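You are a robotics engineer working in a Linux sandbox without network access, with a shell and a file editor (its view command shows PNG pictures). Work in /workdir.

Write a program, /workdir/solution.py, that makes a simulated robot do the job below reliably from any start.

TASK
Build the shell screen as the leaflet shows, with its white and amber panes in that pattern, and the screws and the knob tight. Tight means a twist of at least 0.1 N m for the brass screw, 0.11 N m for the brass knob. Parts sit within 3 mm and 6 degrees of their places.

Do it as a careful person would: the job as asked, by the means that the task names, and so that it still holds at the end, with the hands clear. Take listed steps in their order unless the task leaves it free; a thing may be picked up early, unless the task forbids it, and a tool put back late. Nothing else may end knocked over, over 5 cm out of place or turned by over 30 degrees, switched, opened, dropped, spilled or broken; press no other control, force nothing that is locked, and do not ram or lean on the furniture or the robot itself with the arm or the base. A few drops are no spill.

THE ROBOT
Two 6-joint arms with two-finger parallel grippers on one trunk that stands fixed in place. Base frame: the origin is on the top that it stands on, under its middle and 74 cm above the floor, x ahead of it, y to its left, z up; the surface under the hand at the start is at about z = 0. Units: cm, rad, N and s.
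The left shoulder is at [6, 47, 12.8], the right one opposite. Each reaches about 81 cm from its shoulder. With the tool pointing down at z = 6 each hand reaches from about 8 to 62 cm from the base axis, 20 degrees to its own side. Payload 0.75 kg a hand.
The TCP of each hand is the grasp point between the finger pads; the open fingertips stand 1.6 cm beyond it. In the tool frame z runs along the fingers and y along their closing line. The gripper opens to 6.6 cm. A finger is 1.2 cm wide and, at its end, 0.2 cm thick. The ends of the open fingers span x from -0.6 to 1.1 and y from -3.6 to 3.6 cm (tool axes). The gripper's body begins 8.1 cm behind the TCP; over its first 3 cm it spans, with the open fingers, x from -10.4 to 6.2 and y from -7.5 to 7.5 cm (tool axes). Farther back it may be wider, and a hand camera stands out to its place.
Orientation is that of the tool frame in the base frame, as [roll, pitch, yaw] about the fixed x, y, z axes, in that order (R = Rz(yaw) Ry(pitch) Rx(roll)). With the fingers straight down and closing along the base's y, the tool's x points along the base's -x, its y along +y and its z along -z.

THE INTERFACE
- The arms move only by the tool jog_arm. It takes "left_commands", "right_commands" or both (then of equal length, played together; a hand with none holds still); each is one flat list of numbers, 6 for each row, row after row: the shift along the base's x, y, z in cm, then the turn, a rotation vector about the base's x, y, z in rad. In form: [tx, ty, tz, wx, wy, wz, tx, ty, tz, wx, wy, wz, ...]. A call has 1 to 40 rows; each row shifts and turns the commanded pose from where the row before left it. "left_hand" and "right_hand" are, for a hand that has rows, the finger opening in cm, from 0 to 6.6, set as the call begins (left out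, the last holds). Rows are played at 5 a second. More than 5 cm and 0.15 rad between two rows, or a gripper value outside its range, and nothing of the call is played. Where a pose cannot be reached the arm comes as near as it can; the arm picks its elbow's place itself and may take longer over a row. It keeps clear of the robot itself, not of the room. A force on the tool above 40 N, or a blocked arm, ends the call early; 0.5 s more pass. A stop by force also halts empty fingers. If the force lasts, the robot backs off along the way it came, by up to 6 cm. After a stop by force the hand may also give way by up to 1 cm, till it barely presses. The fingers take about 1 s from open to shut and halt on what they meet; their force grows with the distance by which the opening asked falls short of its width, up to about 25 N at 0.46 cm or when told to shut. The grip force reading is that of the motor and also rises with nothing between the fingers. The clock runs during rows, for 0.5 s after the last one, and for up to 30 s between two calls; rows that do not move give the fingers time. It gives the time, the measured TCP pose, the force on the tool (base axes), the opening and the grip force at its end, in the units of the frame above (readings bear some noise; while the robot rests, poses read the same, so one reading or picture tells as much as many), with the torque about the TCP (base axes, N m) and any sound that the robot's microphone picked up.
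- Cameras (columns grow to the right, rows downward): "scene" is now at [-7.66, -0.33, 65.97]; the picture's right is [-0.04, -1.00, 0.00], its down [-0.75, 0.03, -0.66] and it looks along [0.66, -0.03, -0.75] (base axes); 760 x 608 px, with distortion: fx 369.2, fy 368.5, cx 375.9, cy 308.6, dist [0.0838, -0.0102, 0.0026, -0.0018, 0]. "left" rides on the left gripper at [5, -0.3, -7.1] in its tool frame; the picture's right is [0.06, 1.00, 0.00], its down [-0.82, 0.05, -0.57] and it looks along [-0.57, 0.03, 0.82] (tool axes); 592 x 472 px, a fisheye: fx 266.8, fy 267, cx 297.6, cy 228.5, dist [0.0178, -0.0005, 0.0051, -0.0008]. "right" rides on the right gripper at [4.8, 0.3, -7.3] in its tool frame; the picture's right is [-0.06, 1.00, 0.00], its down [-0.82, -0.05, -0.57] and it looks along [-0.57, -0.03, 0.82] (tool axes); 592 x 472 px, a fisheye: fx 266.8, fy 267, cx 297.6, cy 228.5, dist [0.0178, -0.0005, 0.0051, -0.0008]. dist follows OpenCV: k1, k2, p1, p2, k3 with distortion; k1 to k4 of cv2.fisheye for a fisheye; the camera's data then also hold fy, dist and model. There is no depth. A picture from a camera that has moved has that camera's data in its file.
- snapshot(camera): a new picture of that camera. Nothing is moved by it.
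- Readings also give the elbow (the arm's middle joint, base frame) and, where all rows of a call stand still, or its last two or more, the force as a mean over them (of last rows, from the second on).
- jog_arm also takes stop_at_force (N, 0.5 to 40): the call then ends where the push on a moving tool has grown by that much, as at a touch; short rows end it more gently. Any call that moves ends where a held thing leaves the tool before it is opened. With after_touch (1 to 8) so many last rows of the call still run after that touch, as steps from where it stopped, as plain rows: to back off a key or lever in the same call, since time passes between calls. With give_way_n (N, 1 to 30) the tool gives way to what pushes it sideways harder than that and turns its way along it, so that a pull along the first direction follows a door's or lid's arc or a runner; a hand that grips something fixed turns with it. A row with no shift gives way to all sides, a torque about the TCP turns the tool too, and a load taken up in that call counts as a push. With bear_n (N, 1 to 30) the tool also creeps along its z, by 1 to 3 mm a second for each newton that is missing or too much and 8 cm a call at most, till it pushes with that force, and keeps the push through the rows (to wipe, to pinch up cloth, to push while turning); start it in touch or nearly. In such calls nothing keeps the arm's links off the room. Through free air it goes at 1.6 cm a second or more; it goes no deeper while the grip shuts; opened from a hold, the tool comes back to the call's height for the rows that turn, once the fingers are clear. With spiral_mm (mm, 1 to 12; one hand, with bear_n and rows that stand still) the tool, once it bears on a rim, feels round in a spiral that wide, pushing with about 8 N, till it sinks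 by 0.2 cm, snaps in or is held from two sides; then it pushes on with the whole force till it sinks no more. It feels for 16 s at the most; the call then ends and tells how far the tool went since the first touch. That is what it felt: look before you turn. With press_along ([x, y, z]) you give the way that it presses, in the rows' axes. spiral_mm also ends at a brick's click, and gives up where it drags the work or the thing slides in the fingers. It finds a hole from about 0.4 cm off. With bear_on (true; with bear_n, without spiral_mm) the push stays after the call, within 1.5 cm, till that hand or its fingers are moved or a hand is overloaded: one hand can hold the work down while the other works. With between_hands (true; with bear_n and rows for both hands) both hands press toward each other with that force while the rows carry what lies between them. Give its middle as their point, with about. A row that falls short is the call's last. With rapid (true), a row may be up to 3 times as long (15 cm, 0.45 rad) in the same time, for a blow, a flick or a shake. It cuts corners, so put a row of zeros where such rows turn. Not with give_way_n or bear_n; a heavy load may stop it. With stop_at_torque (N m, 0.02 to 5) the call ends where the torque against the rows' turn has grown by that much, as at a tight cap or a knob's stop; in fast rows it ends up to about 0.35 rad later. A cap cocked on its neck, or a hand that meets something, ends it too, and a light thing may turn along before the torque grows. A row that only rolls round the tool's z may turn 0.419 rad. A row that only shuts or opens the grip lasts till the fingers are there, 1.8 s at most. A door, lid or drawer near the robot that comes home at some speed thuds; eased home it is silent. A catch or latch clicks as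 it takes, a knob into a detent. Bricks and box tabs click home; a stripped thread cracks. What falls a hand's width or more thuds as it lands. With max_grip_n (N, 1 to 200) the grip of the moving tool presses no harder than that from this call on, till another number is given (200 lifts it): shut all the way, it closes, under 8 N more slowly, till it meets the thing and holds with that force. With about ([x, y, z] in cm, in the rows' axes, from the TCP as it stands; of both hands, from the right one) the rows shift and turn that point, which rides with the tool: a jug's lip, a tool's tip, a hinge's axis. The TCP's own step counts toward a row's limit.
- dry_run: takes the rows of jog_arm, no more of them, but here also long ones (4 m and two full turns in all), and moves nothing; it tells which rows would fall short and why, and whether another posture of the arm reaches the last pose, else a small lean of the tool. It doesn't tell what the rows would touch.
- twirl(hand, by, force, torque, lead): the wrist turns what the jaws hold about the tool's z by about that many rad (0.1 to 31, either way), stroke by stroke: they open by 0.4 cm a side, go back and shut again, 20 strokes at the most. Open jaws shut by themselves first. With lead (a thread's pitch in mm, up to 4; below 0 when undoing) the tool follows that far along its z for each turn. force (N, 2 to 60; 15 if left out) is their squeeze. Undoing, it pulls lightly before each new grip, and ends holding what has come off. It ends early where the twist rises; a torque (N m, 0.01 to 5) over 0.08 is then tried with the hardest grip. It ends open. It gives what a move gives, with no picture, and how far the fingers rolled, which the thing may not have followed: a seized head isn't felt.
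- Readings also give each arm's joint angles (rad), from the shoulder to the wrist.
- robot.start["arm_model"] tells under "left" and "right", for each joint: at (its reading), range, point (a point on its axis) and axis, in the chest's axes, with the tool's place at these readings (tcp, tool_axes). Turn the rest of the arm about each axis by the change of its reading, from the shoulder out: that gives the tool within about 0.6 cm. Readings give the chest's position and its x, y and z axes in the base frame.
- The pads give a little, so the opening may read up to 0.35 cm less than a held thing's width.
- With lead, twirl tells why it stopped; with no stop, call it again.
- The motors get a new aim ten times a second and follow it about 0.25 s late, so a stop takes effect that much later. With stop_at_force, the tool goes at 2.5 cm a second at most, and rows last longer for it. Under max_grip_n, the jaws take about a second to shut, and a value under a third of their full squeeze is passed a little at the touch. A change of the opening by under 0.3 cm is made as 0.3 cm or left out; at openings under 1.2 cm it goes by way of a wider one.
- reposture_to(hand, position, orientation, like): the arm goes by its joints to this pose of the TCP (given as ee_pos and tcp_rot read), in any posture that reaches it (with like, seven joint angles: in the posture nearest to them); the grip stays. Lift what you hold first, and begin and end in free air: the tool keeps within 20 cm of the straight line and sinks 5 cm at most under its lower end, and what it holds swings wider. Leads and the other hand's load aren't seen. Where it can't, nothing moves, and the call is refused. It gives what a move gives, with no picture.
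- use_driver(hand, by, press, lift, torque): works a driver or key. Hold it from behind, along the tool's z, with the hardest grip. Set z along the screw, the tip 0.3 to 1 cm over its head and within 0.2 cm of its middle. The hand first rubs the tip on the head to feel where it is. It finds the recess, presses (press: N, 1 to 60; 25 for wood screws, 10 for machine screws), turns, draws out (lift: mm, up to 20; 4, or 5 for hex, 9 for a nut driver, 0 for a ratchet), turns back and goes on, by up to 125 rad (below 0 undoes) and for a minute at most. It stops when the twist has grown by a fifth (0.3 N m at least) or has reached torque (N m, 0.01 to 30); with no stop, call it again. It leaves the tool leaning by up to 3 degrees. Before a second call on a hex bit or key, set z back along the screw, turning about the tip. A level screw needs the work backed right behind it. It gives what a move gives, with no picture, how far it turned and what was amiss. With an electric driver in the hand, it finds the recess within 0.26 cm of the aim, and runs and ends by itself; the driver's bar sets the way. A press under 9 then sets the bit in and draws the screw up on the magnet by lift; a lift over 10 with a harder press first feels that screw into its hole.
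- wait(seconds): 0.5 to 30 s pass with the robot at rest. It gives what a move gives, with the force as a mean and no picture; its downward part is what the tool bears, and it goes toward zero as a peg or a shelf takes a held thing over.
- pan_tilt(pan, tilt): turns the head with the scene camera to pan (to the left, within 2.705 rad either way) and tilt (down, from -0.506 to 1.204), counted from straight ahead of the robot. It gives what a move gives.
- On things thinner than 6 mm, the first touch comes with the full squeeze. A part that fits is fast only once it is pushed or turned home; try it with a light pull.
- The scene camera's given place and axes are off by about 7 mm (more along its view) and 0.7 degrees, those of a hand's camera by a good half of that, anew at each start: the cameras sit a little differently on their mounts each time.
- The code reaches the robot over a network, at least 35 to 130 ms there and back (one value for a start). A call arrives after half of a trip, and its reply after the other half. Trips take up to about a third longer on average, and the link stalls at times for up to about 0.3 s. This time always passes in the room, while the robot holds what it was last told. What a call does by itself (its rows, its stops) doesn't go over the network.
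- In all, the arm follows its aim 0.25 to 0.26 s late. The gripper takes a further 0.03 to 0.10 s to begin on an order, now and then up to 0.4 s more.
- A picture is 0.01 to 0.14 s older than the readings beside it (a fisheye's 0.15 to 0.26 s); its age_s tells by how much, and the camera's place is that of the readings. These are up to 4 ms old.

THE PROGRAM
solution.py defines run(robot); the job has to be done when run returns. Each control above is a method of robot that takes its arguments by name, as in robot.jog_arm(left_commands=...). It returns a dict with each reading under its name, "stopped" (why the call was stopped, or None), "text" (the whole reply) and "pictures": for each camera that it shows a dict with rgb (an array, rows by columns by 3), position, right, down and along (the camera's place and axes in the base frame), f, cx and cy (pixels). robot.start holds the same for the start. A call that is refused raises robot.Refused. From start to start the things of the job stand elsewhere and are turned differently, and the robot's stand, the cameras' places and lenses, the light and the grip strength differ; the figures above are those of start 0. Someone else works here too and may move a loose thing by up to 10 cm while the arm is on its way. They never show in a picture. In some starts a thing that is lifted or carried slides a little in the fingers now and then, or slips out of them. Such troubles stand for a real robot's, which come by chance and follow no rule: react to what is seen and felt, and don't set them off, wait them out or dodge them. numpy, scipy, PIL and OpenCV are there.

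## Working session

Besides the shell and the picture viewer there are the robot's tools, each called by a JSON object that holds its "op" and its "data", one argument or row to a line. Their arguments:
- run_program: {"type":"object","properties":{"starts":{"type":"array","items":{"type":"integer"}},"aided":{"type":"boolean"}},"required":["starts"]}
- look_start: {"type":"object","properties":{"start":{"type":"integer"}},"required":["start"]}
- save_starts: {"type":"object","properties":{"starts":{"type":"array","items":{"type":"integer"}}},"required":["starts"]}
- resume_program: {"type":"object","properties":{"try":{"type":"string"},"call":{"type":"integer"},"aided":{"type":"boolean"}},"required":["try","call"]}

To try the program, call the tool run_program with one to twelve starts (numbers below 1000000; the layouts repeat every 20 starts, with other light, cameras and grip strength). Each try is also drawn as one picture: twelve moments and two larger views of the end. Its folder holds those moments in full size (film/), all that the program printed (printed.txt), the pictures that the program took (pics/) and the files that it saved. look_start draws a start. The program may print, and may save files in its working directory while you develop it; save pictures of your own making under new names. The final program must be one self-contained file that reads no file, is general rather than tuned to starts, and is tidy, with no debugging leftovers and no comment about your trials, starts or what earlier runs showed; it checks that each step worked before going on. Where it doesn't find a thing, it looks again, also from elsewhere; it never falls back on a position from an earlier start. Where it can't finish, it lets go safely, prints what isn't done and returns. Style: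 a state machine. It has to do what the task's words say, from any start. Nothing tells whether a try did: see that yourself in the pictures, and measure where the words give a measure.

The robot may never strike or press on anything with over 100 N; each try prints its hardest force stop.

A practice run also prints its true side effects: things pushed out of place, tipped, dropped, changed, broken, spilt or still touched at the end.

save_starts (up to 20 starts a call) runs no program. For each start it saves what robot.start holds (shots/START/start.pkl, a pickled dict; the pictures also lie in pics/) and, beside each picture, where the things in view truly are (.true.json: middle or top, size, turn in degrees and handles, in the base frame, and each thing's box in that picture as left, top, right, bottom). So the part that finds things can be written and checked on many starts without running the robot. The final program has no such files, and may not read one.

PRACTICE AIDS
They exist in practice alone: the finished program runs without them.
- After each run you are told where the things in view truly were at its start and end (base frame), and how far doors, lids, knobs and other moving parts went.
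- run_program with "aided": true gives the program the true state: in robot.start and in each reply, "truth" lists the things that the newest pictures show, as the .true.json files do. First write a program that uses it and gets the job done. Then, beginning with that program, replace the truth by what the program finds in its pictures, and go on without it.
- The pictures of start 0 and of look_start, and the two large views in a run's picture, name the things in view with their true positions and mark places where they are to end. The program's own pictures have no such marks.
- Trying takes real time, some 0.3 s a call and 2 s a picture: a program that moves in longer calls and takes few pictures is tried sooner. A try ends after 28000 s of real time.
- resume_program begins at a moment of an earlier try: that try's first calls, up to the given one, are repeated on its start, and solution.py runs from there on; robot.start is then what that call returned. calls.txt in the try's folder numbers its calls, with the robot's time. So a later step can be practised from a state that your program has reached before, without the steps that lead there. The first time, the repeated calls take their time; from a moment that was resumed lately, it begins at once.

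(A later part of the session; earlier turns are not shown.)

```bash
cd /workdir; cat src/a_base.py src/b_vision.py
```

```text
"""Builds the shell screen: posts, lower panes, cross bars, upper panes, rail, screws, knob.

The head camera finds each thing roughly. The hand cameras then fit its edges to a model, both
where it lies and in the fingers. Sightings of the frame keep the arms calibrated. A state machine
(class Job) takes the parts through the leaflet's order and checks each step.

Units are cm and rad. A pose is a 4 x 4 matrix, in the base frame unless said otherwise.
"""
import itertools
from collections import namedtuple
from enum import Enum

import cv2
import numpy as np
from scipy.linalg import block_diag
from scipy.spatial import ConvexHull
from scipy.spatial.transform import Rotation


class Trouble(Exception):
    """A step did not work out."""


# ---------------------------------------------------------------------------------------------
# Rigid motions
# ---------------------------------------------------------------------------------------------

def twist(six):
    """The pose for a shift and a rotation vector."""
    matrix = np.eye(4)
    matrix[:3, 3] = six[:3]
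    matrix[:3, :3] = Rotation.from_rotvec(six[3:]).as_matrix()
    return matrix


def untwist(matrix):
    return np.r_[matrix[:3, 3], Rotation.from_matrix(matrix[:3, :3]).as_rotvec()]


def pose(x=0.0, y=0.0, z=0.0, yaw=0.0):
    return twist([x, y, z, 0, 0, yaw])


def inverse(matrix):
    return np.linalg.inv(matrix)


def carry(matrix, points):
    return np.asarray(points) @ matrix[:3, :3].T + matrix[:3, 3]


def adjoint(matrix):
    """Maps a small twist in a pose's own axes to the same motion in its parent's axes."""
    turn = matrix[:3, :3]
    return np.block([[turn, np.cross(matrix[:3, 3], turn.T).T], [np.zeros((3, 3)), turn]])


def gap(goal, start):
    """The shift and the turn, in base axes, that lead from one pose to another."""
    turn = Rotation.from_matrix(goal[:3, :3] @ start[:3, :3].T)
    return np.r_[goal[:3, 3] - start[:3, 3], turn.as_rotvec()]


def nudged(matrix, six):
    """A pose after a shift and a turn in base axes."""
    return pose(*matrix[:3, 3]) @ twist(six) @ pose(*-matrix[:3, 3]) @ matrix


def heading(matrix):
    return np.arctan2(matrix[1, 0], matrix[0, 0])


def wrap(angle):
    return (angle + np.pi) % (2 * np.pi) - np.pi


def direction(angle):
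    return np.array([np.cos(angle), np.sin(angle)])


def spread(*sigmas):
    return np.diag(np.square(sigmas))


def raised(matrix, height):
    return pose(z=height) @ matrix


HALF_TURN = pose(yaw=np.pi)
DOWNWARD = twist([0, 0, 0, 0, np.pi, 0])


def hand(x=0.0, y=0.0, z=0.0, yaw=0.0, tilt=0.0):
    """A tool pose with the fingers down. The camera looks towards yaw; tilt swings them that way."""
    return pose(x, y, z, yaw) @ twist([0, 0, 0, 0, -tilt, 0]) @ DOWNWARD


# ---------------------------------------------------------------------------------------------
# Models of the things, as convex pieces. The origin is under the middle, x runs lengthwise.
# ---------------------------------------------------------------------------------------------

NOTHING, WOOD, HOLE, BRASS, WHITE, AMBER, PINE, BLACK, STEEL, HANDLE, TABLE, SHADE = range(12)

TRAY_FLOOR = 0.4
BASE_TOP = 2.91
POST_TOP = 16.8
POST_LENGTH = 15.7
TENON = 1.81
BAY = 6.74
END_POST = 10.4
SCREW_HOLE = 10.58
BAR_HEIGHT = 1.55
RAIL_HEIGHT = 1.68
STUD_TOP = 2.85
SHANK = 1.56
SCREW_HEAD = 0.47


def box(x0, x1, y0, y1, z0, z1, material=WOOD):
    return np.array(list(itertools.product((x0, x1), (y0, y1), (z0, z1))), float), material


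def slab(half_x, half_y, z0, z1, material=WOOD):
    return box(-half_x, half_x, -half_y, half_y, z0, z1, material)


def rod(x, profile, material):
    """An upright round piece; the profile lists radius and height."""
    angles = np.arange(20) * np.pi / 10
    return np.array([(x + r * np.cos(a), r * np.sin(a), z) for r, z in profile for a in angles]), material


def cheeks(x0, x1, z0, z1):
    """The two walls of a groove with its flared mouth."""
    outline = ((0.8, z0), (0.16, z0), (0.16, z1 - 1.0), (0.54, z1), (0.8, z1))
    return [(np.array([(x, side * y, z) for x in (x0, x1) for y, z in outline]), WOOD) for side in (1, -1)]


def moved(pieces, matrix):
    return [(carry(matrix, corners), material) for corners, material in pieces]


def both_ends(pieces):
    return pieces + moved(pieces, HALF_TURN)


def pane(material):
    outline = ((2.8, 0.0), (3.0, 0.2), (3.0, 5.8), (2.8, 6.0))
    return [(np.array([(s * x, y, z) for s in (1, -1) for y in (-0.125, 0.125) for x, z in outline]), material)]


FRAME = [slab(12.14, 4.4, 0.79, BASE_TOP), slab(12.5, 5.0, 0.22, 0.79)] + both_ends(
    [box(9.82, 11.41, -0.8, 0.8, BASE_TOP, POST_TOP), *cheeks(9.36, 9.82, BASE_TOP, POST_TOP),
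     box(2.89, 3.85, -0.82, 0.82, BASE_TOP - 0.01, BASE_TOP + 0.002, HOLE),
     rod(SCREW_HOLE, [(0.315, POST_TOP - 0.01), (0.315, POST_TOP + 0.002)], HOLE)])
POST = [slab(0.3, 0.8, TENON, POST_LENGTH), slab(0.44, 0.76, 0.1, TENON)] + both_ends(
    cheeks(0.3, 0.74, TENON, POST_LENGTH))
BAR = [slab(2.5, 0.575, 0, BAR_HEIGHT)] + both_ends([box(2.5, 2.98, -0.125, 0.125, 0, BAR_HEIGHT)])
RAIL = [slab(12.05, 1.256, 0, RAIL_HEIGHT), rod(0, [(0.28, RAIL_HEIGHT), (0.28, STUD_TOP)], BRASS)] + both_ends(
    [rod(SCREW_HOLE, [(0.34, RAIL_HEIGHT - 0.01), (0.34, RAIL_HEIGHT + 0.002)], HOLE)])
SCREW = [rod(0, [(0.3, 0), (0.3, SHANK)], BRASS), rod(0, [(0.54, SHANK), (0.54, 1.93), (0.4, 2.03)], BRASS)]
KNOB = [rod(0, [(1.31, 0), (1.31, 1.5), (1.22, 1.75), (1.08, 1.92), (0.1, 2.8)], BRASS)]
DRIVER = [rod(0, [(0.14, 0), (0.3, 0.35), (0.3, 1.4)], BLACK), rod(0, [(0.3, 1.4), (0.3, 4.25)], STEEL),
          rod(0, [(1.31, 4.25), (1.45, 4.5), (1.36, 5.4)], BRASS),
          rod(0, [(1.36, 5.4), (1.74, 6.43), (1.8, 8.67)], BLACK),
          rod(0, [(1.8, 8.67), (1.45, 9.15), (0.7, 9.5)], BRASS)]

# One finger in the tool frame, y counted from its pad: its outline as the hand camera sees it,
# and hulls of all that it hides.
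FINGER_OUTLINE = np.array([(1.66, 1.84, -2.47), (1.19, 0.79, -0.07), (0.89, 0.02, 1.53),
                           (-0.11, -0.01, 1.45), (-2.1, 0.55, -3.95)])
FINGER_HULLS = [np.r_[FINGER_OUTLINE, [(-2.35, 0.65, -5.0), (1.9, 2.4, -4.5)]],
                np.array([(1.85 + 0.85 * np.cos(a), y, -5.05 + 0.85 * np.sin(a))
                          for a in np.arange(12) * np.pi / 6 for y in (0.75, 3.1)]
                         + list(itertools.product((-1.9, 2.2), (0.77, 3.1), (-5.7, -7.5))))]
FINGERTIP = 1.55


class Shape:
    """Convex pieces with points strewn along their edges. Cover hides edges but offers none."""

    SPACING = 0.08

    def __init__(self, pieces, cover=()):
        self.pieces = pieces
        self.solids = []
        for corners, material in [*pieces, *cover]:
            planes = ConvexHull(corners).equations
            self.solids.append((planes[np.unique(planes.round(5), axis=0, return_index=True)[1]], material))
        strewn = [edge for corners, _ in pieces for edge in self._edges(corners)]
        self.points, self.tangents, self.faces = map(np.concatenate, zip(*strewn))

    def _edges(self, corners):
        hull = ConvexHull(corners)
        normals = hull.equations[:, :3]
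        for i, neighbours in enumerate(hull.neighbors):
            for j in neighbours[neighbours > i]:
                a, b = corners[np.intersect1d(hull.simplices[i], hull.simplices[j])]
                length = np.linalg.norm(b - a)
                if normals[i] @ normals[j] < 0.9999 and length > 0.05:
                    count = max(1, round(length / self.SPACING))
                    yield (a + np.outer((np.arange(count) + 0.5) / count, b - a),
                           np.tile((b - a) / length, (count, 1)), np.tile(normals[[i, j]], (count, 1, 1)))


def cast(origin, rays, bodies):
    """What each ray meets first among bodies (shape, pose): distance, material and normal."""
    count = len(rays)
    distance, materials, normals = np.full(count, 1e3), np.full(count, NOTHING), np.zeros((count, 3))
    for shape, place in bodies:
        start, ways = carry(inverse(place), origin), rays @ place[:3, :3]
        for planes, material in shape.solids:
            slope = ways @ planes[:, :3].T
            slope[np.abs(slope) < 1e-9] = 1e-9
            crossing = -(planes[:, :3] @ start + planes[:, 3]) / slope
            entries = np.where(slope < 0, crossing, -np.inf)
            entry = entries.max(1)
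            hit = (entry > 0) & (entry < np.where(slope > 0, crossing, np.inf).min(1)) & (entry < distance - 1e-6)
            distance[hit], materials[hit] = entry[hit], material
            normals[hit] = planes[entries[hit].argmax(1), :3] @ place[:3, :3].T
    return distance, materials, normals


# ---------------------------------------------------------------------------------------------
# Vision
# ---------------------------------------------------------------------------------------------

TABLE_COLOUR = np.array([150, 183, 153], np.float32)

Outline = namedtuple("Outline", "points tangents normals materials upness free")
Fit = namedtuple("Fit", "pose covariance score")
Footprint = namedtuple("Footprint", "length width height material")


def above(value, threshold, softness):
    return 0.5 + 0.5 * np.tanh((value - threshold) / (2 * softness))


def likeness(rgb, material):
    """How much colours look like a material, from 0 to 1."""
    r, g, b = np.moveaxis(rgb, -1, 0)
    red, yellow = (r - g) / (r + g + 16), (g - b) / (g + b + 16)
    if material == WOOD:
        return above(red, 0.19, 0.035)
    if material == PINE:
        return above(red, 0.015, 0.012) * above(0.19, red, 0.02) * above(yellow, 0.12, 0.03) * above(g, 55, 10)
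    if material == BRASS:
        return above(yellow, 0.27, 0.04) * above(0.26, red, 0.03)
    if material == AMBER:
        return above(yellow, 0.33, 0.04) * above(0.32, red, 0.03)
    if material == WHITE:
        return above(0.16, yellow, 0.025) * above(red, -0.04, 0.015) * above(g, 85, 12)
    if material == BLACK:
        return above(75, rgb.max(-1), 10) * above(0.25, np.abs(red), 0.04)
    if material == TABLE:
        return above(-0.05, red, 0.01)
    if material == HANDLE:
        return np.maximum(likeness(rgb, BRASS), likeness(rgb, BLACK))
    return np.ones_like(r)


def sample(image, pixels):
    """An image's values at fractional pixels."""
    flat = pixels.reshape(-1, 2).astype(np.float32)
    rows = np.r_[flat, np.zeros((-len(flat) % 1024, 2), np.float32)].reshape(-1, 1024, 2)
    values = cv2.remap(image, rows, None, cv2.INTER_LINEAR, borderMode=cv2.BORDER_REPLICATE)
    return values.reshape((-1,) + image.shape[2:])[:len(flat)].reshape(pixels.shape[:-1] + image.shape[2:])


def camera_pose(picture):
    matrix = pose(*picture["position"])
    matrix[:3, :3] = Rotation.from_matrix(np.c_[picture["right"], picture["down"], picture["along"]]).as_matrix()
    return matrix


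class View:
    """A picture, balanced on the table's colour, with its lens and its camera's pose."""

    IMAGE_CIRCLE = 292

    def __init__(self, picture, camera):
        self.camera = camera
        self.fisheye = picture["model"] == "fisheye"
        self.focal = np.array([picture["f"], picture["fy"]])
        self.centre = np.array([picture["cx"], picture["cy"]])
        self.distortion = np.array(picture["dist"], float)
        self.rgb = picture["rgb"].astype(np.float32)
        r, g, b = np.moveaxis(self.rgb, -1, 0)
        table = (g > 1.06 * r) & (g < 1.7 * r) & (g > b) & (g > 70)
        if table.mean() > 0.005:
            self.rgb *= TABLE_COLOUR / np.median(self.rgb[table], 0)
        self.hidden = np.pad(np.zeros(np.subtract(r.shape, 12), np.uint8), 6, constant_values=1)
        if self.fisheye:
            rows, columns = np.indices(r.shape)
            self.hidden[np.hypot(columns - self.centre[0], rows - self.centre[1]) > self.IMAGE_CIRCLE] = 1

    def _bend(self, x, y):
        """The lens's distortion of ideal image coordinates."""
        k, r2 = self.distortion, x * x + y * y
        if self.fisheye:
            scale = 1 + r2 * (k[0] + r2 * (k[1] + r2 * (k[2] + r2 * k[3])))
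            return np.stack([x * scale, y * scale], -1)
        scale = 1 + r2 * (k[0] + r2 * (k[1] + r2 * k[4]))
        return np.stack([x * scale + 2 * k[2] * x * y + k[3] * (r2 + 2 * x * x),
                         y * scale + 2 * k[3] * x * y + k[2] * (r2 + 2 * y * y)], -1)

    def project(self, points):
        x, y, z = np.moveaxis(carry(inverse(self.camera), points), -1, 0)
        radius = np.hypot(x, y) + 1e-9
        scale = (np.minimum(np.arctan2(radius, z), 1.6) / radius if self.fisheye
                 else 1 / np.maximum(z, radius / 2))
        return self.centre + self.focal * self._bend(x * scale, y * scale)

    def rays(self, pixels):
        wanted = (pixels - self.centre) / self.focal
        ideal = wanted.copy()
        for _ in range(10):
            ideal += wanted - self._bend(ideal[..., 0], ideal[..., 1])
        radius = np.linalg.norm(ideal, axis=-1, keepdims=True) + 1e-9
        angle = radius if self.fisheye else np.arctan(radius)
        return np.concatenate([ideal / radius * np.sin(angle), np.cos(angle)], -1) @ self.camera[:3, :3].T

    def hide(self, corners, margin=3):
        """Leaves out what lies behind a convex body."""
        shares = np.linspace(0, 1, 6)[:, None, None, None]
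        pixels = self.project((corners[:, None] * shares + corners * (1 - shares)).reshape(-1, 3))
        hull = cv2.convexHull(pixels.round().astype(np.int32))
        cv2.fillConvexPoly(self.hidden, hull, 1)
        cv2.polylines(self.hidden, [hull], True, 1, 2 * margin + 1)

    def shows(self, pixels):
        return sample(self.hidden, pixels) == 0

    def across(self, place, points, tangents):
        """Where edge points appear, and the normals of their edges there."""
        pixels = self.project(carry(place, points))
        along = self.project(carry(place, points + 0.01 * tangents)) - pixels
        return pixels, along[:, ::-1] * [-1, 1] / (np.linalg.norm(along, axis=1, keepdims=True) + 1e-12)

    def sensitivity(self, place, points, normals):
        """How far edge points move across their edges for each part of a twist of the pose."""
        points_here = carry(place, points)
        pixels = self.project(points_here)
        shift = np.stack([((self.project(points_here + 1e-3 * axis) - pixels) * normals).sum(1) / 1e-3
                          for axis in place[:3, :3].T], -1)
        return np.c_[shift, np.cross(points, shift)]


def outline(view, shape, place, others=(), spacing=2.5):
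    """The edge points of a shape that a view shows, with what lies on their two sides."""
    eye = view.camera[:3, 3]
    facing = np.einsum("nij,nj->ni", shape.faces, carry(inverse(place), eye) - shape.points) > 0
    smooth = (shape.faces[:, 0] * shape.faces[:, 1]).sum(1) > 0.8
    pixels, normals = view.across(place, shape.points, shape.tangents)
    index = np.flatnonzero(facing.any(1) & ~(smooth & facing.all(1)))
    steps = np.minimum(np.linalg.norm(np.diff(pixels[index], axis=0, prepend=0), axis=1), spacing)
    index = index[(np.diff(np.cumsum(steps) // spacing, prepend=-1) > 0)]
    index = index[view.shows(pixels[index])]
    probes = pixels[index] + np.array([-0.05, 0.05, -2, 2])[:, None, None] * normals[index]
    depth, materials, faces = (np.reshape(a, (4, len(index)) + a.shape[1:])
                               for a in cast(eye, view.rays(probes.reshape(-1, 2)), [(shape, place), *others]))

    def alike(a, b):
        return (materials[a] == materials[b]) & ((materials[a] == NOTHING) | ((faces[a] * faces[b]).sum(1) > 0.8))

    beyond = depth[:2] - np.linalg.norm(carry(place, shape.points[index]) - eye, axis=1)
    keep = (np.abs(beyond.min(0)) < 0.08) & (~alike(0, 1) | (beyond.max(0) > 1.0))
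    return Outline(shape.points[index][keep], shape.tangents[index][keep], normals[index][keep],
                   materials[:2].T[keep], faces[:2, :, 2].T[keep], (alike(0, 2) & alike(1, 3))[keep])


def silhouettes(view, edges, materials):
    """For each material: its likeness map, the edge points that bound it, and their outward normals."""
    for material in materials:
        inside = edges.materials == material
        bounds = inside.sum(1) == 1
        if bounds.any():
            outward = edges.normals[bounds] * np.where(inside[bounds, :1], 1, -1)
            yield likeness(view.rgb, material), edges.points[bounds], outward


def align_colours(view, groups, guess, covariance):
    """The pose, among random ones about a guess, whose silhouettes suit the colours best."""
    random = np.random.default_rng(0)
    count = sum(len(points) for _, points, _ in groups)
    slopes = np.concatenate([view.sensitivity(guess, points, outward) for _, points, outward in groups])
    prior = np.linalg.inv(covariance)
    tries = np.r_[np.zeros((1, 6)), random.multivariate_normal(np.zeros(6), covariance, 2000)]
    for blur in (5, 3, 2, 1.3):
        turns = Rotation.from_rotvec(tries[:, 3:]).as_matrix().transpose(0, 2, 1)
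        scores = -0.004 * np.einsum("ki,ij,kj->k", tries, prior, tries)
        for image, points, outward in groups:
            soft = cv2.GaussianBlur(image, (0, 0), 0.6 * blur)
            pixels = view.project(carry(guess, points @ turns + tries[:, None, :3]))
            inside, outside = sample(soft, pixels - blur * outward), sample(soft, pixels + blur * outward)
            scores += (inside * (1 - outside)).sum(1) / count
        best = tries[np.argsort(-scores)[:24]]
        scatter = np.linalg.inv(4 * prior + slopes.T @ slopes / count / (0.45 * blur) ** 2)
        tries = np.r_[best, np.repeat(best, 30, 0) + random.multivariate_normal(np.zeros(6), scatter, 720)]
    return guess @ twist(best[0])


def measure_edges(view, edges, place, reach):
    """The picture's edge nearest to each model edge: its pixel, its normal and its quality."""
    pixels, normals = view.across(place, edges.points, edges.tangents)
    offsets = np.arange(-reach - 2, reach + 2.01, 0.5)
    line = pixels[:, None] + offsets[:, None] * normals[:, None]
    colours = np.mean([sample(view.rgb, line + k * normals[:, None, ::-1] * [1, -1]) for k in (-1, 0, 1)], 0)
    sides, offsets = (colours[:, :-8], colours[:, 8:]), offsets[4:-4]
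    contrast = np.linalg.norm(colours[:, 6:-2] - colours[:, 2:-6], axis=2)
    quality = contrast / (contrast + 20)
    for side in (0, 1):
        for material in set(edges.materials[:, side]) - {NOTHING, HOLE}:
            here = edges.materials[:, side] == material
            quality[here] *= 0.15 + 0.85 * likeness(sides[side][here], material)
            here &= edges.materials[:, 1 - side] == NOTHING
            quality[here] *= 1 - 0.7 * likeness(sides[1 - side][here], material)
    light = np.where(edges.materials == HOLE, -2, edges.upness)
    shaded = (edges.materials[:, 0] == edges.materials[:, 1]) | (edges.materials == HOLE).any(1)
    brighter = (shaded * (light[:, 1] - light[:, 0]))[:, None]
    quality *= (np.abs(brighter) < 0.5) | ((sides[1] - sides[0]).sum(2) * brighter > 0)
    peaks = quality[:, 1:-1] * (contrast[:, 1:-1] >= contrast[:, :-2]) * (contrast[:, 1:-1] > contrast[:, 2:])
    best = (peaks * np.exp(-(offsets[1:-1] / reach) ** 2)).argmax(1)
    rows = np.arange(len(best))
    left, middle, right = (contrast[rows, best + k] for k in range(3))
    found = offsets[best + 1] + 0.25 * np.clip((left - right) / np.minimum(left - 2 * middle + right, -1e-6), -1, 1)
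    return pixels + found[:, None] * normals, normals, peaks[rows, best]


def align_edges(view, edges, place, guess, covariance):
    """Refines a pose until its edges lie on the picture's. The score is the share that does."""
    prior = np.linalg.inv(covariance)
    for reach in (4, 3, 2):
        targets, normals, quality = measure_edges(view, edges, place, reach)
        for _ in range(4):
            slopes = view.sensitivity(place, edges.points, normals)
            misses = ((targets - view.project(carry(place, edges.points))) * normals).sum(1)
            weights = quality * np.where(edges.free, 1, 0.3) / (1 + (misses / (0.3 * reach)) ** 2)
            information = prior + slopes.T @ (slopes * weights[:, None])
            pull = slopes.T @ (weights * misses) - prior @ untwist(inverse(guess) @ place)
            place = place @ twist(np.linalg.solve(information, pull))
    telling = np.where(edges.materials[:, 0] != edges.materials[:, 1], 1, 0.2)
    score = np.average((np.abs(misses) < 1) * np.minimum(quality / 0.3, 1), weights=telling)
    return Fit(place, np.linalg.inv(information), score)


def fit(view, shape, guess, covariance, others=()):
    """Fits a shape to a view. The covariance is that of a twist in the guess's own axes."""
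    materials = {material for _, material in shape.pieces} - {HOLE}
    groups = list(silhouettes(view, outline(view, shape, guess, others, spacing=5), materials))
    if sum(len(points) for _, points, _ in groups) < 5:
        return Fit(guess, covariance, 0.0)
    starts = (align_colours(view, groups, guess, covariance), guess)
    outlines = [(outline(view, shape, start, others), start) for start in starts]
    fits = [align_edges(view, edges, start, guess, covariance) for edges, start in outlines if len(edges.points) >= 10]

    def merit(found):
        off = untwist(inverse(guess) @ found.pose)
        return found.score - 0.01 * off @ np.linalg.solve(covariance, off)

    return max(fits, key=merit, default=Fit(guess, covariance, 0.0))


def best_fit(view, shape, guesses, covariance, others=()):
    return max((fit(view, shape, guess, covariance, others) for guess in guesses), key=lambda each: each.score)


def search(view, footprint, floor, area, count):
    """Poses in an area (x0, x1, y0, y1) where a low block may stand, the likeliest first."""
    cell = 0.25
    length, width, height, material = footprint
    x, y = np.meshgrid(np.arange(area[0], area[1], cell), np.arange(area[2], area[3], cell))
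    pixels = view.project(np.stack([x, y, np.full_like(x, floor + 0.6 * height)], -1))
    plan = sample(likeness(view.rgb, material), pixels) * view.shows(pixels)
    margin = 0.3 + 0.45 * height
    radius = np.ceil((np.hypot(length, width) / 2 + margin + 1.5) / cell)
    kx, ky = np.meshgrid(*[np.arange(-radius, radius + 1) * cell] * 2)
    yaws, scores = np.radians(np.arange(-90, 90, 4)), []
    for yaw in yaws:
        outside = np.maximum(np.abs(kx * np.cos(yaw) + ky * np.sin(yaw)) - length / 2,
                             np.abs(ky * np.cos(yaw) - kx * np.sin(yaw)) - width / 2)
        body, ring = above(0, outside, 0.1), above(outside, margin, 0.1) * above(margin + 0.8, outside, 0.1)
        scores.append(cv2.filter2D(plan, -1, body / body.sum() - 1.5 * ring / ring.sum()))
    best, turns = np.max(scores, 0), yaws[np.argmax(scores, 0)]
    found = []
    while len(found) < count and best.max() > 0.15:
        peak = np.unravel_index(best.argmax(), best.shape)
        found.append(pose(x[peak], y[peak], floor, turns[peak]))
        best[np.hypot(x - x[peak], y - y[peak]) < max(length, width) / 2 + 0.5] = 0
    return found
```

```bash
cd /workdir; cat src/dev.py build.py src/x7.py tmp/sub.py tmp/t22.py tmp/refit.py tmp/fv.py; ls; df -h . | tail -1
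```

```text
# ============================ DEV ONLY ============================
import pickle as _pk, time as _time, traceback as _tb, base64 as _b64, zlib as _zl
np.set_printoptions(precision=2, suppress=True, linewidth=200)
_LAST = []; _LOG = []; _TRUTH = {}; _N = [0]; _FITS = []; _T0 = _time.time()
def P(m):
    e = Rotation.from_matrix(m[:3, :3]).as_euler('xyz', degrees=True)
    return f"({m[0,3]:.2f},{m[1,3]:.2f},{m[2,3]:.2f}|{e[0]:.1f},{e[1]:.1f},{e[2]:.1f})"
def H(m): return P(m @ DOWNWARD)
def D(d): return f"[{d[0]:.2f} {d[1]:.2f} {d[2]:.2f}|{np.degrees(d[3]):.1f} {np.degrees(d[4]):.1f} {np.degrees(d[5]):.1f}]"
class _Spy:
    def __init__(s, robot): s._r = robot; s.start = robot.start; s.Refused = robot.Refused; s.last = robot.start
    def __getattr__(s, name):
        f = getattr(s._r, name)
        def call(**kw):
            r = f(**kw); _N[0] += 1
            if name != 'snapshot' and name != 'dry_run':
                s.last = r
                extra = [l for l in r['text'].split('\n') if not l.startswith(('left', 'right', 'time_s', 'chest', 'head pan'))]
                extra = [l for l in extra if not l.startswith('stops so far') and l != r['stopped']]
                if extra or r['stopped']: print('   #%d' % _N[0], name, 'STOP' if r['stopped'] else '', (r['stopped'] or '')[:110], ' / '.join(extra)[:300])
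            if r.get('truth'): _TRUTH['t'] = r['truth']
            return r
        return call
_fit0, _align0, _view0, _follow0 = fit, align_edges, View.__init__, Arm.follow
_Rec = namedtuple('_Rec', 'n picture marks camera')
def _vinit(s, picture, camera):
    _view0(s, picture, camera); s.n = _N[0]; s.marks = []; _FITS.append(_Rec(s.n, dict(picture, rgb=cv2.imencode('.png', picture['rgb'])[1]), s.marks, camera))
View.__init__ = _vinit
def align_edges(view, edges, place, guess, covariance):
    f = _align0(view, edges, place, guess, covariance)
    view.marks.append((None, view.project(carry(f.pose, edges.points)).astype(np.float32), f.score)); _LAST.append((f, view.marks[-1]))
    return f
def fit(view, shape, guess, covariance, others=()):
    _LAST.clear(); f = _fit0(view, shape, guess, covariance, others)
    drop = [id(m) for g, m in _LAST if g is not f]; view.marks[:] = [m for m in view.marks if id(m) not in drop]
    name = next((k for k, v in globals().items() if v is shape.pieces or (isinstance(v, Stand) and v.shape is shape)), None) or getattr(shape, 'name', len(shape.pieces))
    if view.fisheye or _VERB: print(f'   #{view.n} fit {name} score {f.score:.2f} at {P(f.pose)} moved {D(untwist(inverse(guess) @ f.pose))} sd {D(np.sqrt(np.diag(f.covariance)))}')
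    _LOG.append(dict(n=view.n, camera=view.camera.copy(), hidden=np.packbits(view.hidden), name=name, shape=(shape.pieces, getattr(shape, 'cover', ())), guess=guess, cov=covariance, others=[(s.pieces, getattr(s, 'cover', ()), p) for s, p in others], pose=f.pose, score=f.score))
    return f
_shape0 = Shape.__init__
def _sinit(s, pieces, cover=()): _shape0(s, pieces, cover); s.cover = cover
Shape.__init__ = _sinit
_VERB = 0
def _follow(s, path, **kw):
    try: _follow0(s, path, **kw)
    finally:
        r = s.robot.last
        print(f"   #{_N[0]} {s.side} -> {H(path[-1])} err {D(gap(s.tool, path[-1]))} F {r[s.side + '_ft_force']} w {s.width} {'T' if kw.get('touching') else ''}")
Arm.follow = _follow
def _tr(name):
    return [(t['centre'], t['yaw'], t['tilt']) for t in _TRUTH.get('t', []) if name in t['name']]
def _tz(arm):
    r = arm.robot.last
    return -Rotation.from_euler('xyz', r[arm.side + '_tcp_rot']).as_matrix()[:, 2] @ r[arm.side + '_torque']
def _after(cls, name, show):
    f = getattr(cls, name)
    def g(s, *a, **kw):
        n = _N[0]; r = f(s, *a, **kw); print(f'   #{_N[0]} {name}', show(s, a, kw, r, _N[0] - n)); return r
    setattr(cls, name, g)
def _foot(j):
    m = inverse(j.seat) @ j.arm.tool @ j.held
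    return f"foot {m[0,3]:.2f} {m[1,3]:.2f} {j.foot() - j.kind.entry:.2f} rot {np.degrees(untwist(m)[3:])} held {j.held[:3, 3]} {_tr(j.kind.name.replace('screwdriver', 'screw')) if j.kind.twist else ''}"
_after(Job, 'sight_both', lambda j, a, kw, r, n: _foot(j))
_after(Job, 'aim', lambda j, a, kw, r, n: f'{np.array(a[0])} calls {n} ' + _foot(j))
_after(Job, "find_held", lambda j, a, kw, r, n: f"held {P(DOWNWARD @ j.held)} " + (str(_tr("driver")) if j.kind is SCREWDRIVER else ""))
_after(Job, 'choose_berths', lambda j, a, kw, r, n: {k: P(v) for k, v in j.berths.items()})
_after(Job, 'drive', lambda j, a, kw, r, n: f'{r} ' + _foot(j))
_after(Arm, 'dip', lambda s, a, kw, r, n: f"{a[0]:.2f} {H(s.tool)} F {s.robot.last[s.side + '_ft_force']}")
_after(Arm, 'grip', lambda s, a, kw, r, n: f"{a} w {s.width} force {s.robot.last[s.side + '_grip_force']}")
_after(Arm, 'roll', lambda s, a, kw, r, n: f"{a[:2]} {kw} -> {r} at {s.joints[ROLL]:.2f} Tz {_tz(s):.3f} {H(s.tool)} w {s.width} {_tr('screw') + _tr('knob') if a[0] < 0 else ''}")
_ff0 = Arm.fit_fingers
def _ff(s, c):
    try: return _ff0(s, c)
    finally: print('   fingers', s.side, 'score %.2f' % _FITS[-1].marks[-1][2], D(untwist(inverse(s.given_mount) @ s.mount)))
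Arm.fit_fingers = _ff
def _dump():
    pics = {}
    for v in _FITS:
        pics[v.n] = dict(v.picture, marks=v.marks, camera=v.camera)
    _pk.dump((pics, _LOG), open('fits.pkl', 'wb'))
    print('calls', _N[0], 'real', round(_time.time() - _T0))
#!/usr/bin/env python3
"""build.py [-u UNTIL] [-r RUN CALL] [-x extra.py] [-f]"""
import argparse,pickle,base64,zlib,glob
p=argparse.ArgumentParser();p.add_argument('-u',type=int,default=99);p.add_argument('-r',nargs=2);p.add_argument('-x');p.add_argument('-f',action='store_true');a=p.parse_args()
rd=lambda f:open('/workdir/src/'+f).read()
s='\n\n'.join(rd(f).rstrip('\n')+'\n' for f in ['a_base.py','b_vision.py','c_arm.py','d_job.py'])
if not a.f:
    res=None
    if a.r:
        st=pickle.load(open(glob.glob(f'/workdir/runs/{a.r[0]}*/states.pkl')[0],'rb')); n,b=st[int(a.r[1])]
        res=(int(a.r[1]),n,base64.b64encode(zlib.compress(b)).decode()); print('resume at',n)
    s+=rd('dev.py')+f'_UNTIL = {a.u}\n_RESUME = {res!r}\n'+rd('x2.py')+(rd(a.x) if a.x else '')
open('/workdir/solution.py','w').write(s); compile(s,'solution.py','exec')
# stand-up trials from a resumed moment
def _after_resume(job):
    global PIVOT_GRIP, PIVOT_LEAN, PRESS, _UNTIL
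    for PIVOT_GRIP, PIVOT_LEAN, PRESS in ((12, 0.32, 0.5), (9, 0.3, 0.4), (12, 0.32, 0.5)):
        print('TRIAL', PIVOT_GRIP, PIVOT_LEAN, PRESS)
        try:
            job.find(); job.grasp(); job.stand_up()
            arm = job.arm
            job.travel(arm, hand(22, -25, 26, 2.9), 26)
            job.robot.wait(seconds=20)
            job.find_held(arm.look())
            job.lay_driver_down()
        except Trouble as e: print('TROUBLE', e)
        job.withdraw(job.arm)
A,B,C,J='src/a_base.py','src/b_vision.py','src/c_arm.py','src/d_job.py'
def sub(f,a,b):
    s=open(f).read(); assert s.count(a)==1,(f,a,s.count(a)); open(f,'w').write(s.replace(a,b))
def between(f,a,b,new):
    s=open(f).read(); i=s.index(a); j=s.index(b,i); open(f,'w').write(s[:i]+new+s[j:])
exec(open('/workdir/tmp/refit.py').read())
ims=[]
for run,ns in (a.split(':') for a in sys.argv[1:]):
    pics,log=load(run)
    for n in map(int,ns.split(',')):
        e=max((e for e in log if e['n']==n and e['name']=='DRIVER'),key=lambda e:e['score'])
        v=mkview(pics,e); o=outline(v,Shape(DRIVER),e['pose'],others(e),spacing=2)
        im=draw(v,[(v.project(carry(e['pose'],o.points)),(0,255,0))],v.project(carry(e['pose'],[0,0,0.5])),half=30,z=6,mask=False)
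        cv2.putText(im,f'{run[-6:]} {n}',(3,14),0,.5,(0,255,255),1); ims.append(im)
    del pics,log
save(ims,4)
"""offline refit helpers"""
import sys,pickle,glob,cv2,numpy as np
sys.path.insert(0,'/workdir')
src='\n'.join(open('/workdir/src/'+f).read() for f in ['a_base.py','b_vision.py','c_arm.py','d_job.py'])
exec(src,globals())
np.set_printoptions(precision=2,suppress=True,linewidth=200)
def D(d): return f"[{d[0]:.2f} {d[1]:.2f} {d[2]:.2f}|{np.degrees(d[3]):.1f} {np.degrees(d[4]):.1f} {np.degrees(d[5]):.1f}]"
def load(run):
    return pickle.load(open(glob.glob(f'/workdir/runs/{run}*/fits.pkl')[0],'rb'))
def mkview(pics,e,hidden=True):
    q=dict(pics[e['n']]); q['rgb']=cv2.imdecode(q['rgb'],1)
    v=View(q,e['camera'])
    if hidden: v.hidden=np.unpackbits(e['hidden'])[:v.hidden.size].reshape(v.hidden.shape)
    return v
def others(e): return [(Shape(a,b),p) for a,b,p in e['others']]
def draw(v,sets,centre,half=40,z=6,g=1.3,mask=True):
    im=np.clip(v.rgb,0,255); im=(255*(im/255)**(1/g))
    if mask: im=im*np.where(v.hidden[...,None],[1,.7,.7],1)+v.hidden[...,None]*np.array([40,0,0])
    im=np.clip(im,0,255).astype(np.uint8)
    x0,y0=np.round(centre).astype(int)-half
    im=cv2.warpAffine(im,np.array([[z,0,-(x0-.5)*z-.5],[0,z,-(y0-.5)*z-.5]],float),(2*half*z,2*half*z),flags=cv2.INTER_CUBIC)
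    for pts,c in sets:
        for x,y in ((pts-[x0,y0]+.5)*z-.5).round().astype(int): cv2.circle(im,(int(x),int(y)),1,c,-1)
    return np.ascontiguousarray(im[::-1,::-1] if v.fisheye else im)
def save(ims,c=3):
    H=max(i.shape[0] for i in ims);W=max(i.shape[1] for i in ims);c=min(c,len(ims))
    M=np.zeros((H*((len(ims)+c-1)//c),W*c,3),np.uint8)
    for i,im in enumerate(ims): M[i//c*H:i//c*H+im.shape[0],i%c*W:i%c*W+im.shape[1]]=im
    cv2.imwrite('/workdir/tmp/a.png',M[...,::-1])
"""fv.py RUN n1 n2 ... [-z zoom] [-c cols] [--raw] [--crop x0,y0,x1,y1 (rotated coords)] : pictures with fits"""
import sys,pickle,glob,cv2,numpy as np,argparse
p=argparse.ArgumentParser();p.add_argument('run');p.add_argument('n',type=int,nargs='+');p.add_argument('-z',type=float,default=1);p.add_argument('-c',type=int,default=3);p.add_argument('--raw',action='store_true');p.add_argument('--both',action='store_true');p.add_argument('--crop');p.add_argument('-g',type=float,default=1);a=p.parse_args()
pics,log=pickle.load(open(glob.glob(f'/workdir/runs/{a.run}*/fits.pkl')[0],'rb'))
out=[]
for n in a.n:
  for raw in ((1,0) if a.both else (a.raw,)):
    q=pics[n]; im=cv2.imdecode(q["rgb"],1).copy(); h,w=im.shape[:2]; fish=q['model']=='fisheye'
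    im=(255*(im/255.)**(1/a.g)).astype(np.uint8)
    if fish: im=im[::-1,::-1]
    x0,y0,x1,y1=map(int,a.crop.split(',')) if a.crop else (0,0,w,h)
    im=cv2.resize(np.ascontiguousarray(im[y0:y1,x0:x1]),None,fx=a.z,fy=a.z,interpolation=cv2.INTER_CUBIC)
    if not raw:
      for g,f,s in q['marks']:
        for pts,c in ((f,(0,255,0) if s>.5 else (255,0,255)),):
            if fish: pts=[w-1,h-1]-pts
            for x,y in ((pts-[x0,y0]+.5)*a.z-.5).round().astype(int): cv2.circle(im,(int(x),int(y)),1 if a.z>2.5 else 0,c,-1)
    cv2.putText(im,str(n),(3,14),0,.5,(0,255,255),1); out.append(im)
H=max(i.shape[0] for i in out);W=max(i.shape[1] for i in out);c=min(a.c,len(out))
M=np.zeros((H*((len(out)+c-1)//c),W*c,3),np.uint8)
for i,im in enumerate(out): M[i//c*H:i//c*H+im.shape[0],i%c*W:i%c*W+im.shape[1]]=im
cv2.imwrite('/workdir/tmp/a.png',M[...,::-1])
build.py
pics
runs
shots
solution.py
src
start0
tmp
/dev/vda        252G  6.4G   75G   8% /
```

```bash
cd /workdir; cat src/x2.py; ls runs | tail -12; grep -n "STATE\|^==" runs/038*/printed.txt | tail -30
```

```text
def _state(job):
    for a in job.arms.values(): a.robot = None
    r = job.robot; job.robot = job.world.robot = None
    cls = (Job, Arm, Calibration, Kinematics, Shape)
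    def enc(o):
        if isinstance(o, cls): return ('obj', type(o).__name__, {k: enc(v) for k, v in vars(o).items() if not (type(o) is Calibration and k == 'arms')})
        if isinstance(o, dict): return {k: enc(v) for k, v in o.items()}
        if type(o) in (list, tuple): return type(o)(enc(v) for v in o)
        if isinstance(o, Enum): return ('enum', o.name)
        return o
    b = _pk.dumps(enc(job))
    job.robot = job.world.robot = r
    for a in job.arms.values(): a.robot = r
    return b
def _restore(b, robot):
    def dec(o):
        if type(o) is tuple and o and isinstance(o[0], str) and o[0] == 'obj':
            x = object.__new__(globals()[o[1]]); x.__dict__.update({k: dec(v) for k, v in o[2].items()}); return x
        if type(o) is tuple and o and isinstance(o[0], str) and o[0] == 'enum': return State[o[1]]
        if isinstance(o, dict): return {k: dec(v) for k, v in o.items()}
        if type(o) in (list, tuple): return type(o)(dec(v) for v in o)
        return o
    job = dec(_pk.loads(b)); job.robot = job.world.robot = robot; job.world.arms = job.arms
    for a in job.arms.values(): a.robot = robot
    return job
_STATES = {}
def _wrap_state(name):
    f = getattr(Job, name)
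    def g(job):
        if job.done >= _UNTIL: return State.DONE
        _STATES[_N[0]] = (name, _state(job))
        print(f'== #{_N[0]} t={job.robot.last["time_s"]:.0f} {name.upper()} step {job.done} {LEAFLET[min(job.done, len(LEAFLET) - 1)].kind.name} frame {P(job.world.frame)}')
        return f(job)
    setattr(Job, name, g)
for _s in State:
    if hasattr(Job, _s.name.lower()): _wrap_state(_s.name.lower())
def run(robot):
    robot = _Spy(robot)
    try:
        if _RESUME:
            _N[0], name, b = _RESUME
            job = _restore(_zl.decompress(_b64.b64decode(b)), robot)
            _after_resume(job)
            job.run(State[name.upper()])
        else: Job(robot).run()
    except Exception: _tb.print_exc(file=__import__('sys').stdout)
    _pk.dump(_STATES, open('states.pkl', 'wb'))
    _dump()
def _after_resume(job): pass
034_start6
034_start8
034_start9
035_start1
035_start3
035_start5
035_start7
036_start1
036_start3
036_start7
037_start3
038_start3
2:== #671 t=1366 FIND step 14 screwdriver frame (23.12,-3.10,-0.01|0.1,0.1,-14.3)
6:== #674 t=1376 GRASP step 14 screwdriver frame (23.12,-3.10,-0.01|0.1,0.1,-14.3)
28:== #681 t=1387 STAND_UP step 14 screwdriver frame (23.12,-3.10,-0.01|0.1,0.1,-14.3)
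84:== #718 t=1506 FIND step 14 screwdriver frame (23.12,-3.10,-0.01|0.1,0.1,-14.3)
88:== #721 t=1515 GRASP step 14 screwdriver frame (23.12,-3.10,-0.01|0.1,0.1,-14.3)
99:== #729 t=1528 STAND_UP step 14 screwdriver frame (23.12,-3.10,-0.01|0.1,0.1,-14.3)
224:== #784 t=1692 FIND step 14 screwdriver frame (23.12,-3.10,-0.01|0.1,0.1,-14.3)
228:== #787 t=1702 GRASP step 14 screwdriver frame (23.12,-3.10,-0.01|0.1,0.1,-14.3)
239:== #795 t=1716 STAND_UP step 14 screwdriver frame (23.12,-3.10,-0.01|0.1,0.1,-14.3)
306:== #832 t=1835 FIND step 14 screwdriver frame (23.12,-3.10,-0.01|0.1,0.1,-14.3)
310:== #835 t=1845 GRASP step 14 screwdriver frame (23.12,-3.10,-0.01|0.1,0.1,-14.3)
321:== #843 t=1858 STAND_UP step 14 screwdriver frame (23.12,-3.10,-0.01|0.1,0.1,-14.3)
377:== #869 t=1921 CARRY step 14 screwdriver frame (23.12,-3.10,-0.01|0.1,0.1,-14.3)
386:== #873 t=1931 TIGHTEN step 14 screwdriver frame (23.12,-3.04,-0.01|0.1,0.1,-14.5)
404:== #883 t=1949 CARRY step 15 screwdriver frame (23.11,-3.05,-0.01|0.1,0.2,-14.5)
426:== #887 t=1956 TIGHTEN step 15 screwdriver frame (23.08,-3.09,-0.01|0.1,0.2,-14.5)
461:== #914 t=2017 RECOVER step 15 screwdriver frame (23.15,-3.04,-0.01|0.1,0.2,-14.5)
466:== #919 t=2034 PARK step 15 screwdriver frame (23.25,-3.09,0.00|-0.0,-0.0,-14.5)
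467:== #919 t=2034 STAND_UP step 15 screwdriver frame (23.25,-3.09,0.00|-0.0,-0.0,-14.5)
490:== #927 t=2057 CARRY step 15 screwdriver frame (23.25,-3.09,0.00|-0.0,-0.0,-14.5)
499:== #931 t=2067 TIGHTEN step 15 screwdriver frame (23.22,-3.09,-0.00|-0.0,0.0,-14.4)
547:== #978 t=2174 RECOVER step 15 screwdriver frame (23.24,-3.10,-0.01|-0.0,0.0,-14.4)
554:== #982 t=2189 RECOVER step 15 screwdriver frame (23.24,-3.10,-0.01|-0.0,0.0,-14.4)
559:== #985 t=2194 RECOVER step 15 screwdriver frame (23.24,-3.10,-0.01|-0.0,0.0,-14.4)
564:== #988 t=2199 RECOVER step 15 screwdriver frame (23.24,-3.10,-0.01|-0.0,0.0,-14.4)
569:== #991 t=2204 RECOVER step 15 screwdriver frame (23.24,-3.10,-0.01|-0.0,0.0,-14.4)
574:== #994 t=2209 GIVE_UP step 15 screwdriver frame (23.24,-3.10,-0.01|-0.0,0.0,-14.4)
578:== #995 t=2210 FINISH step 15 screwdriver frame (23.24,-3.10,-0.01|-0.0,0.0,-14.4)
```

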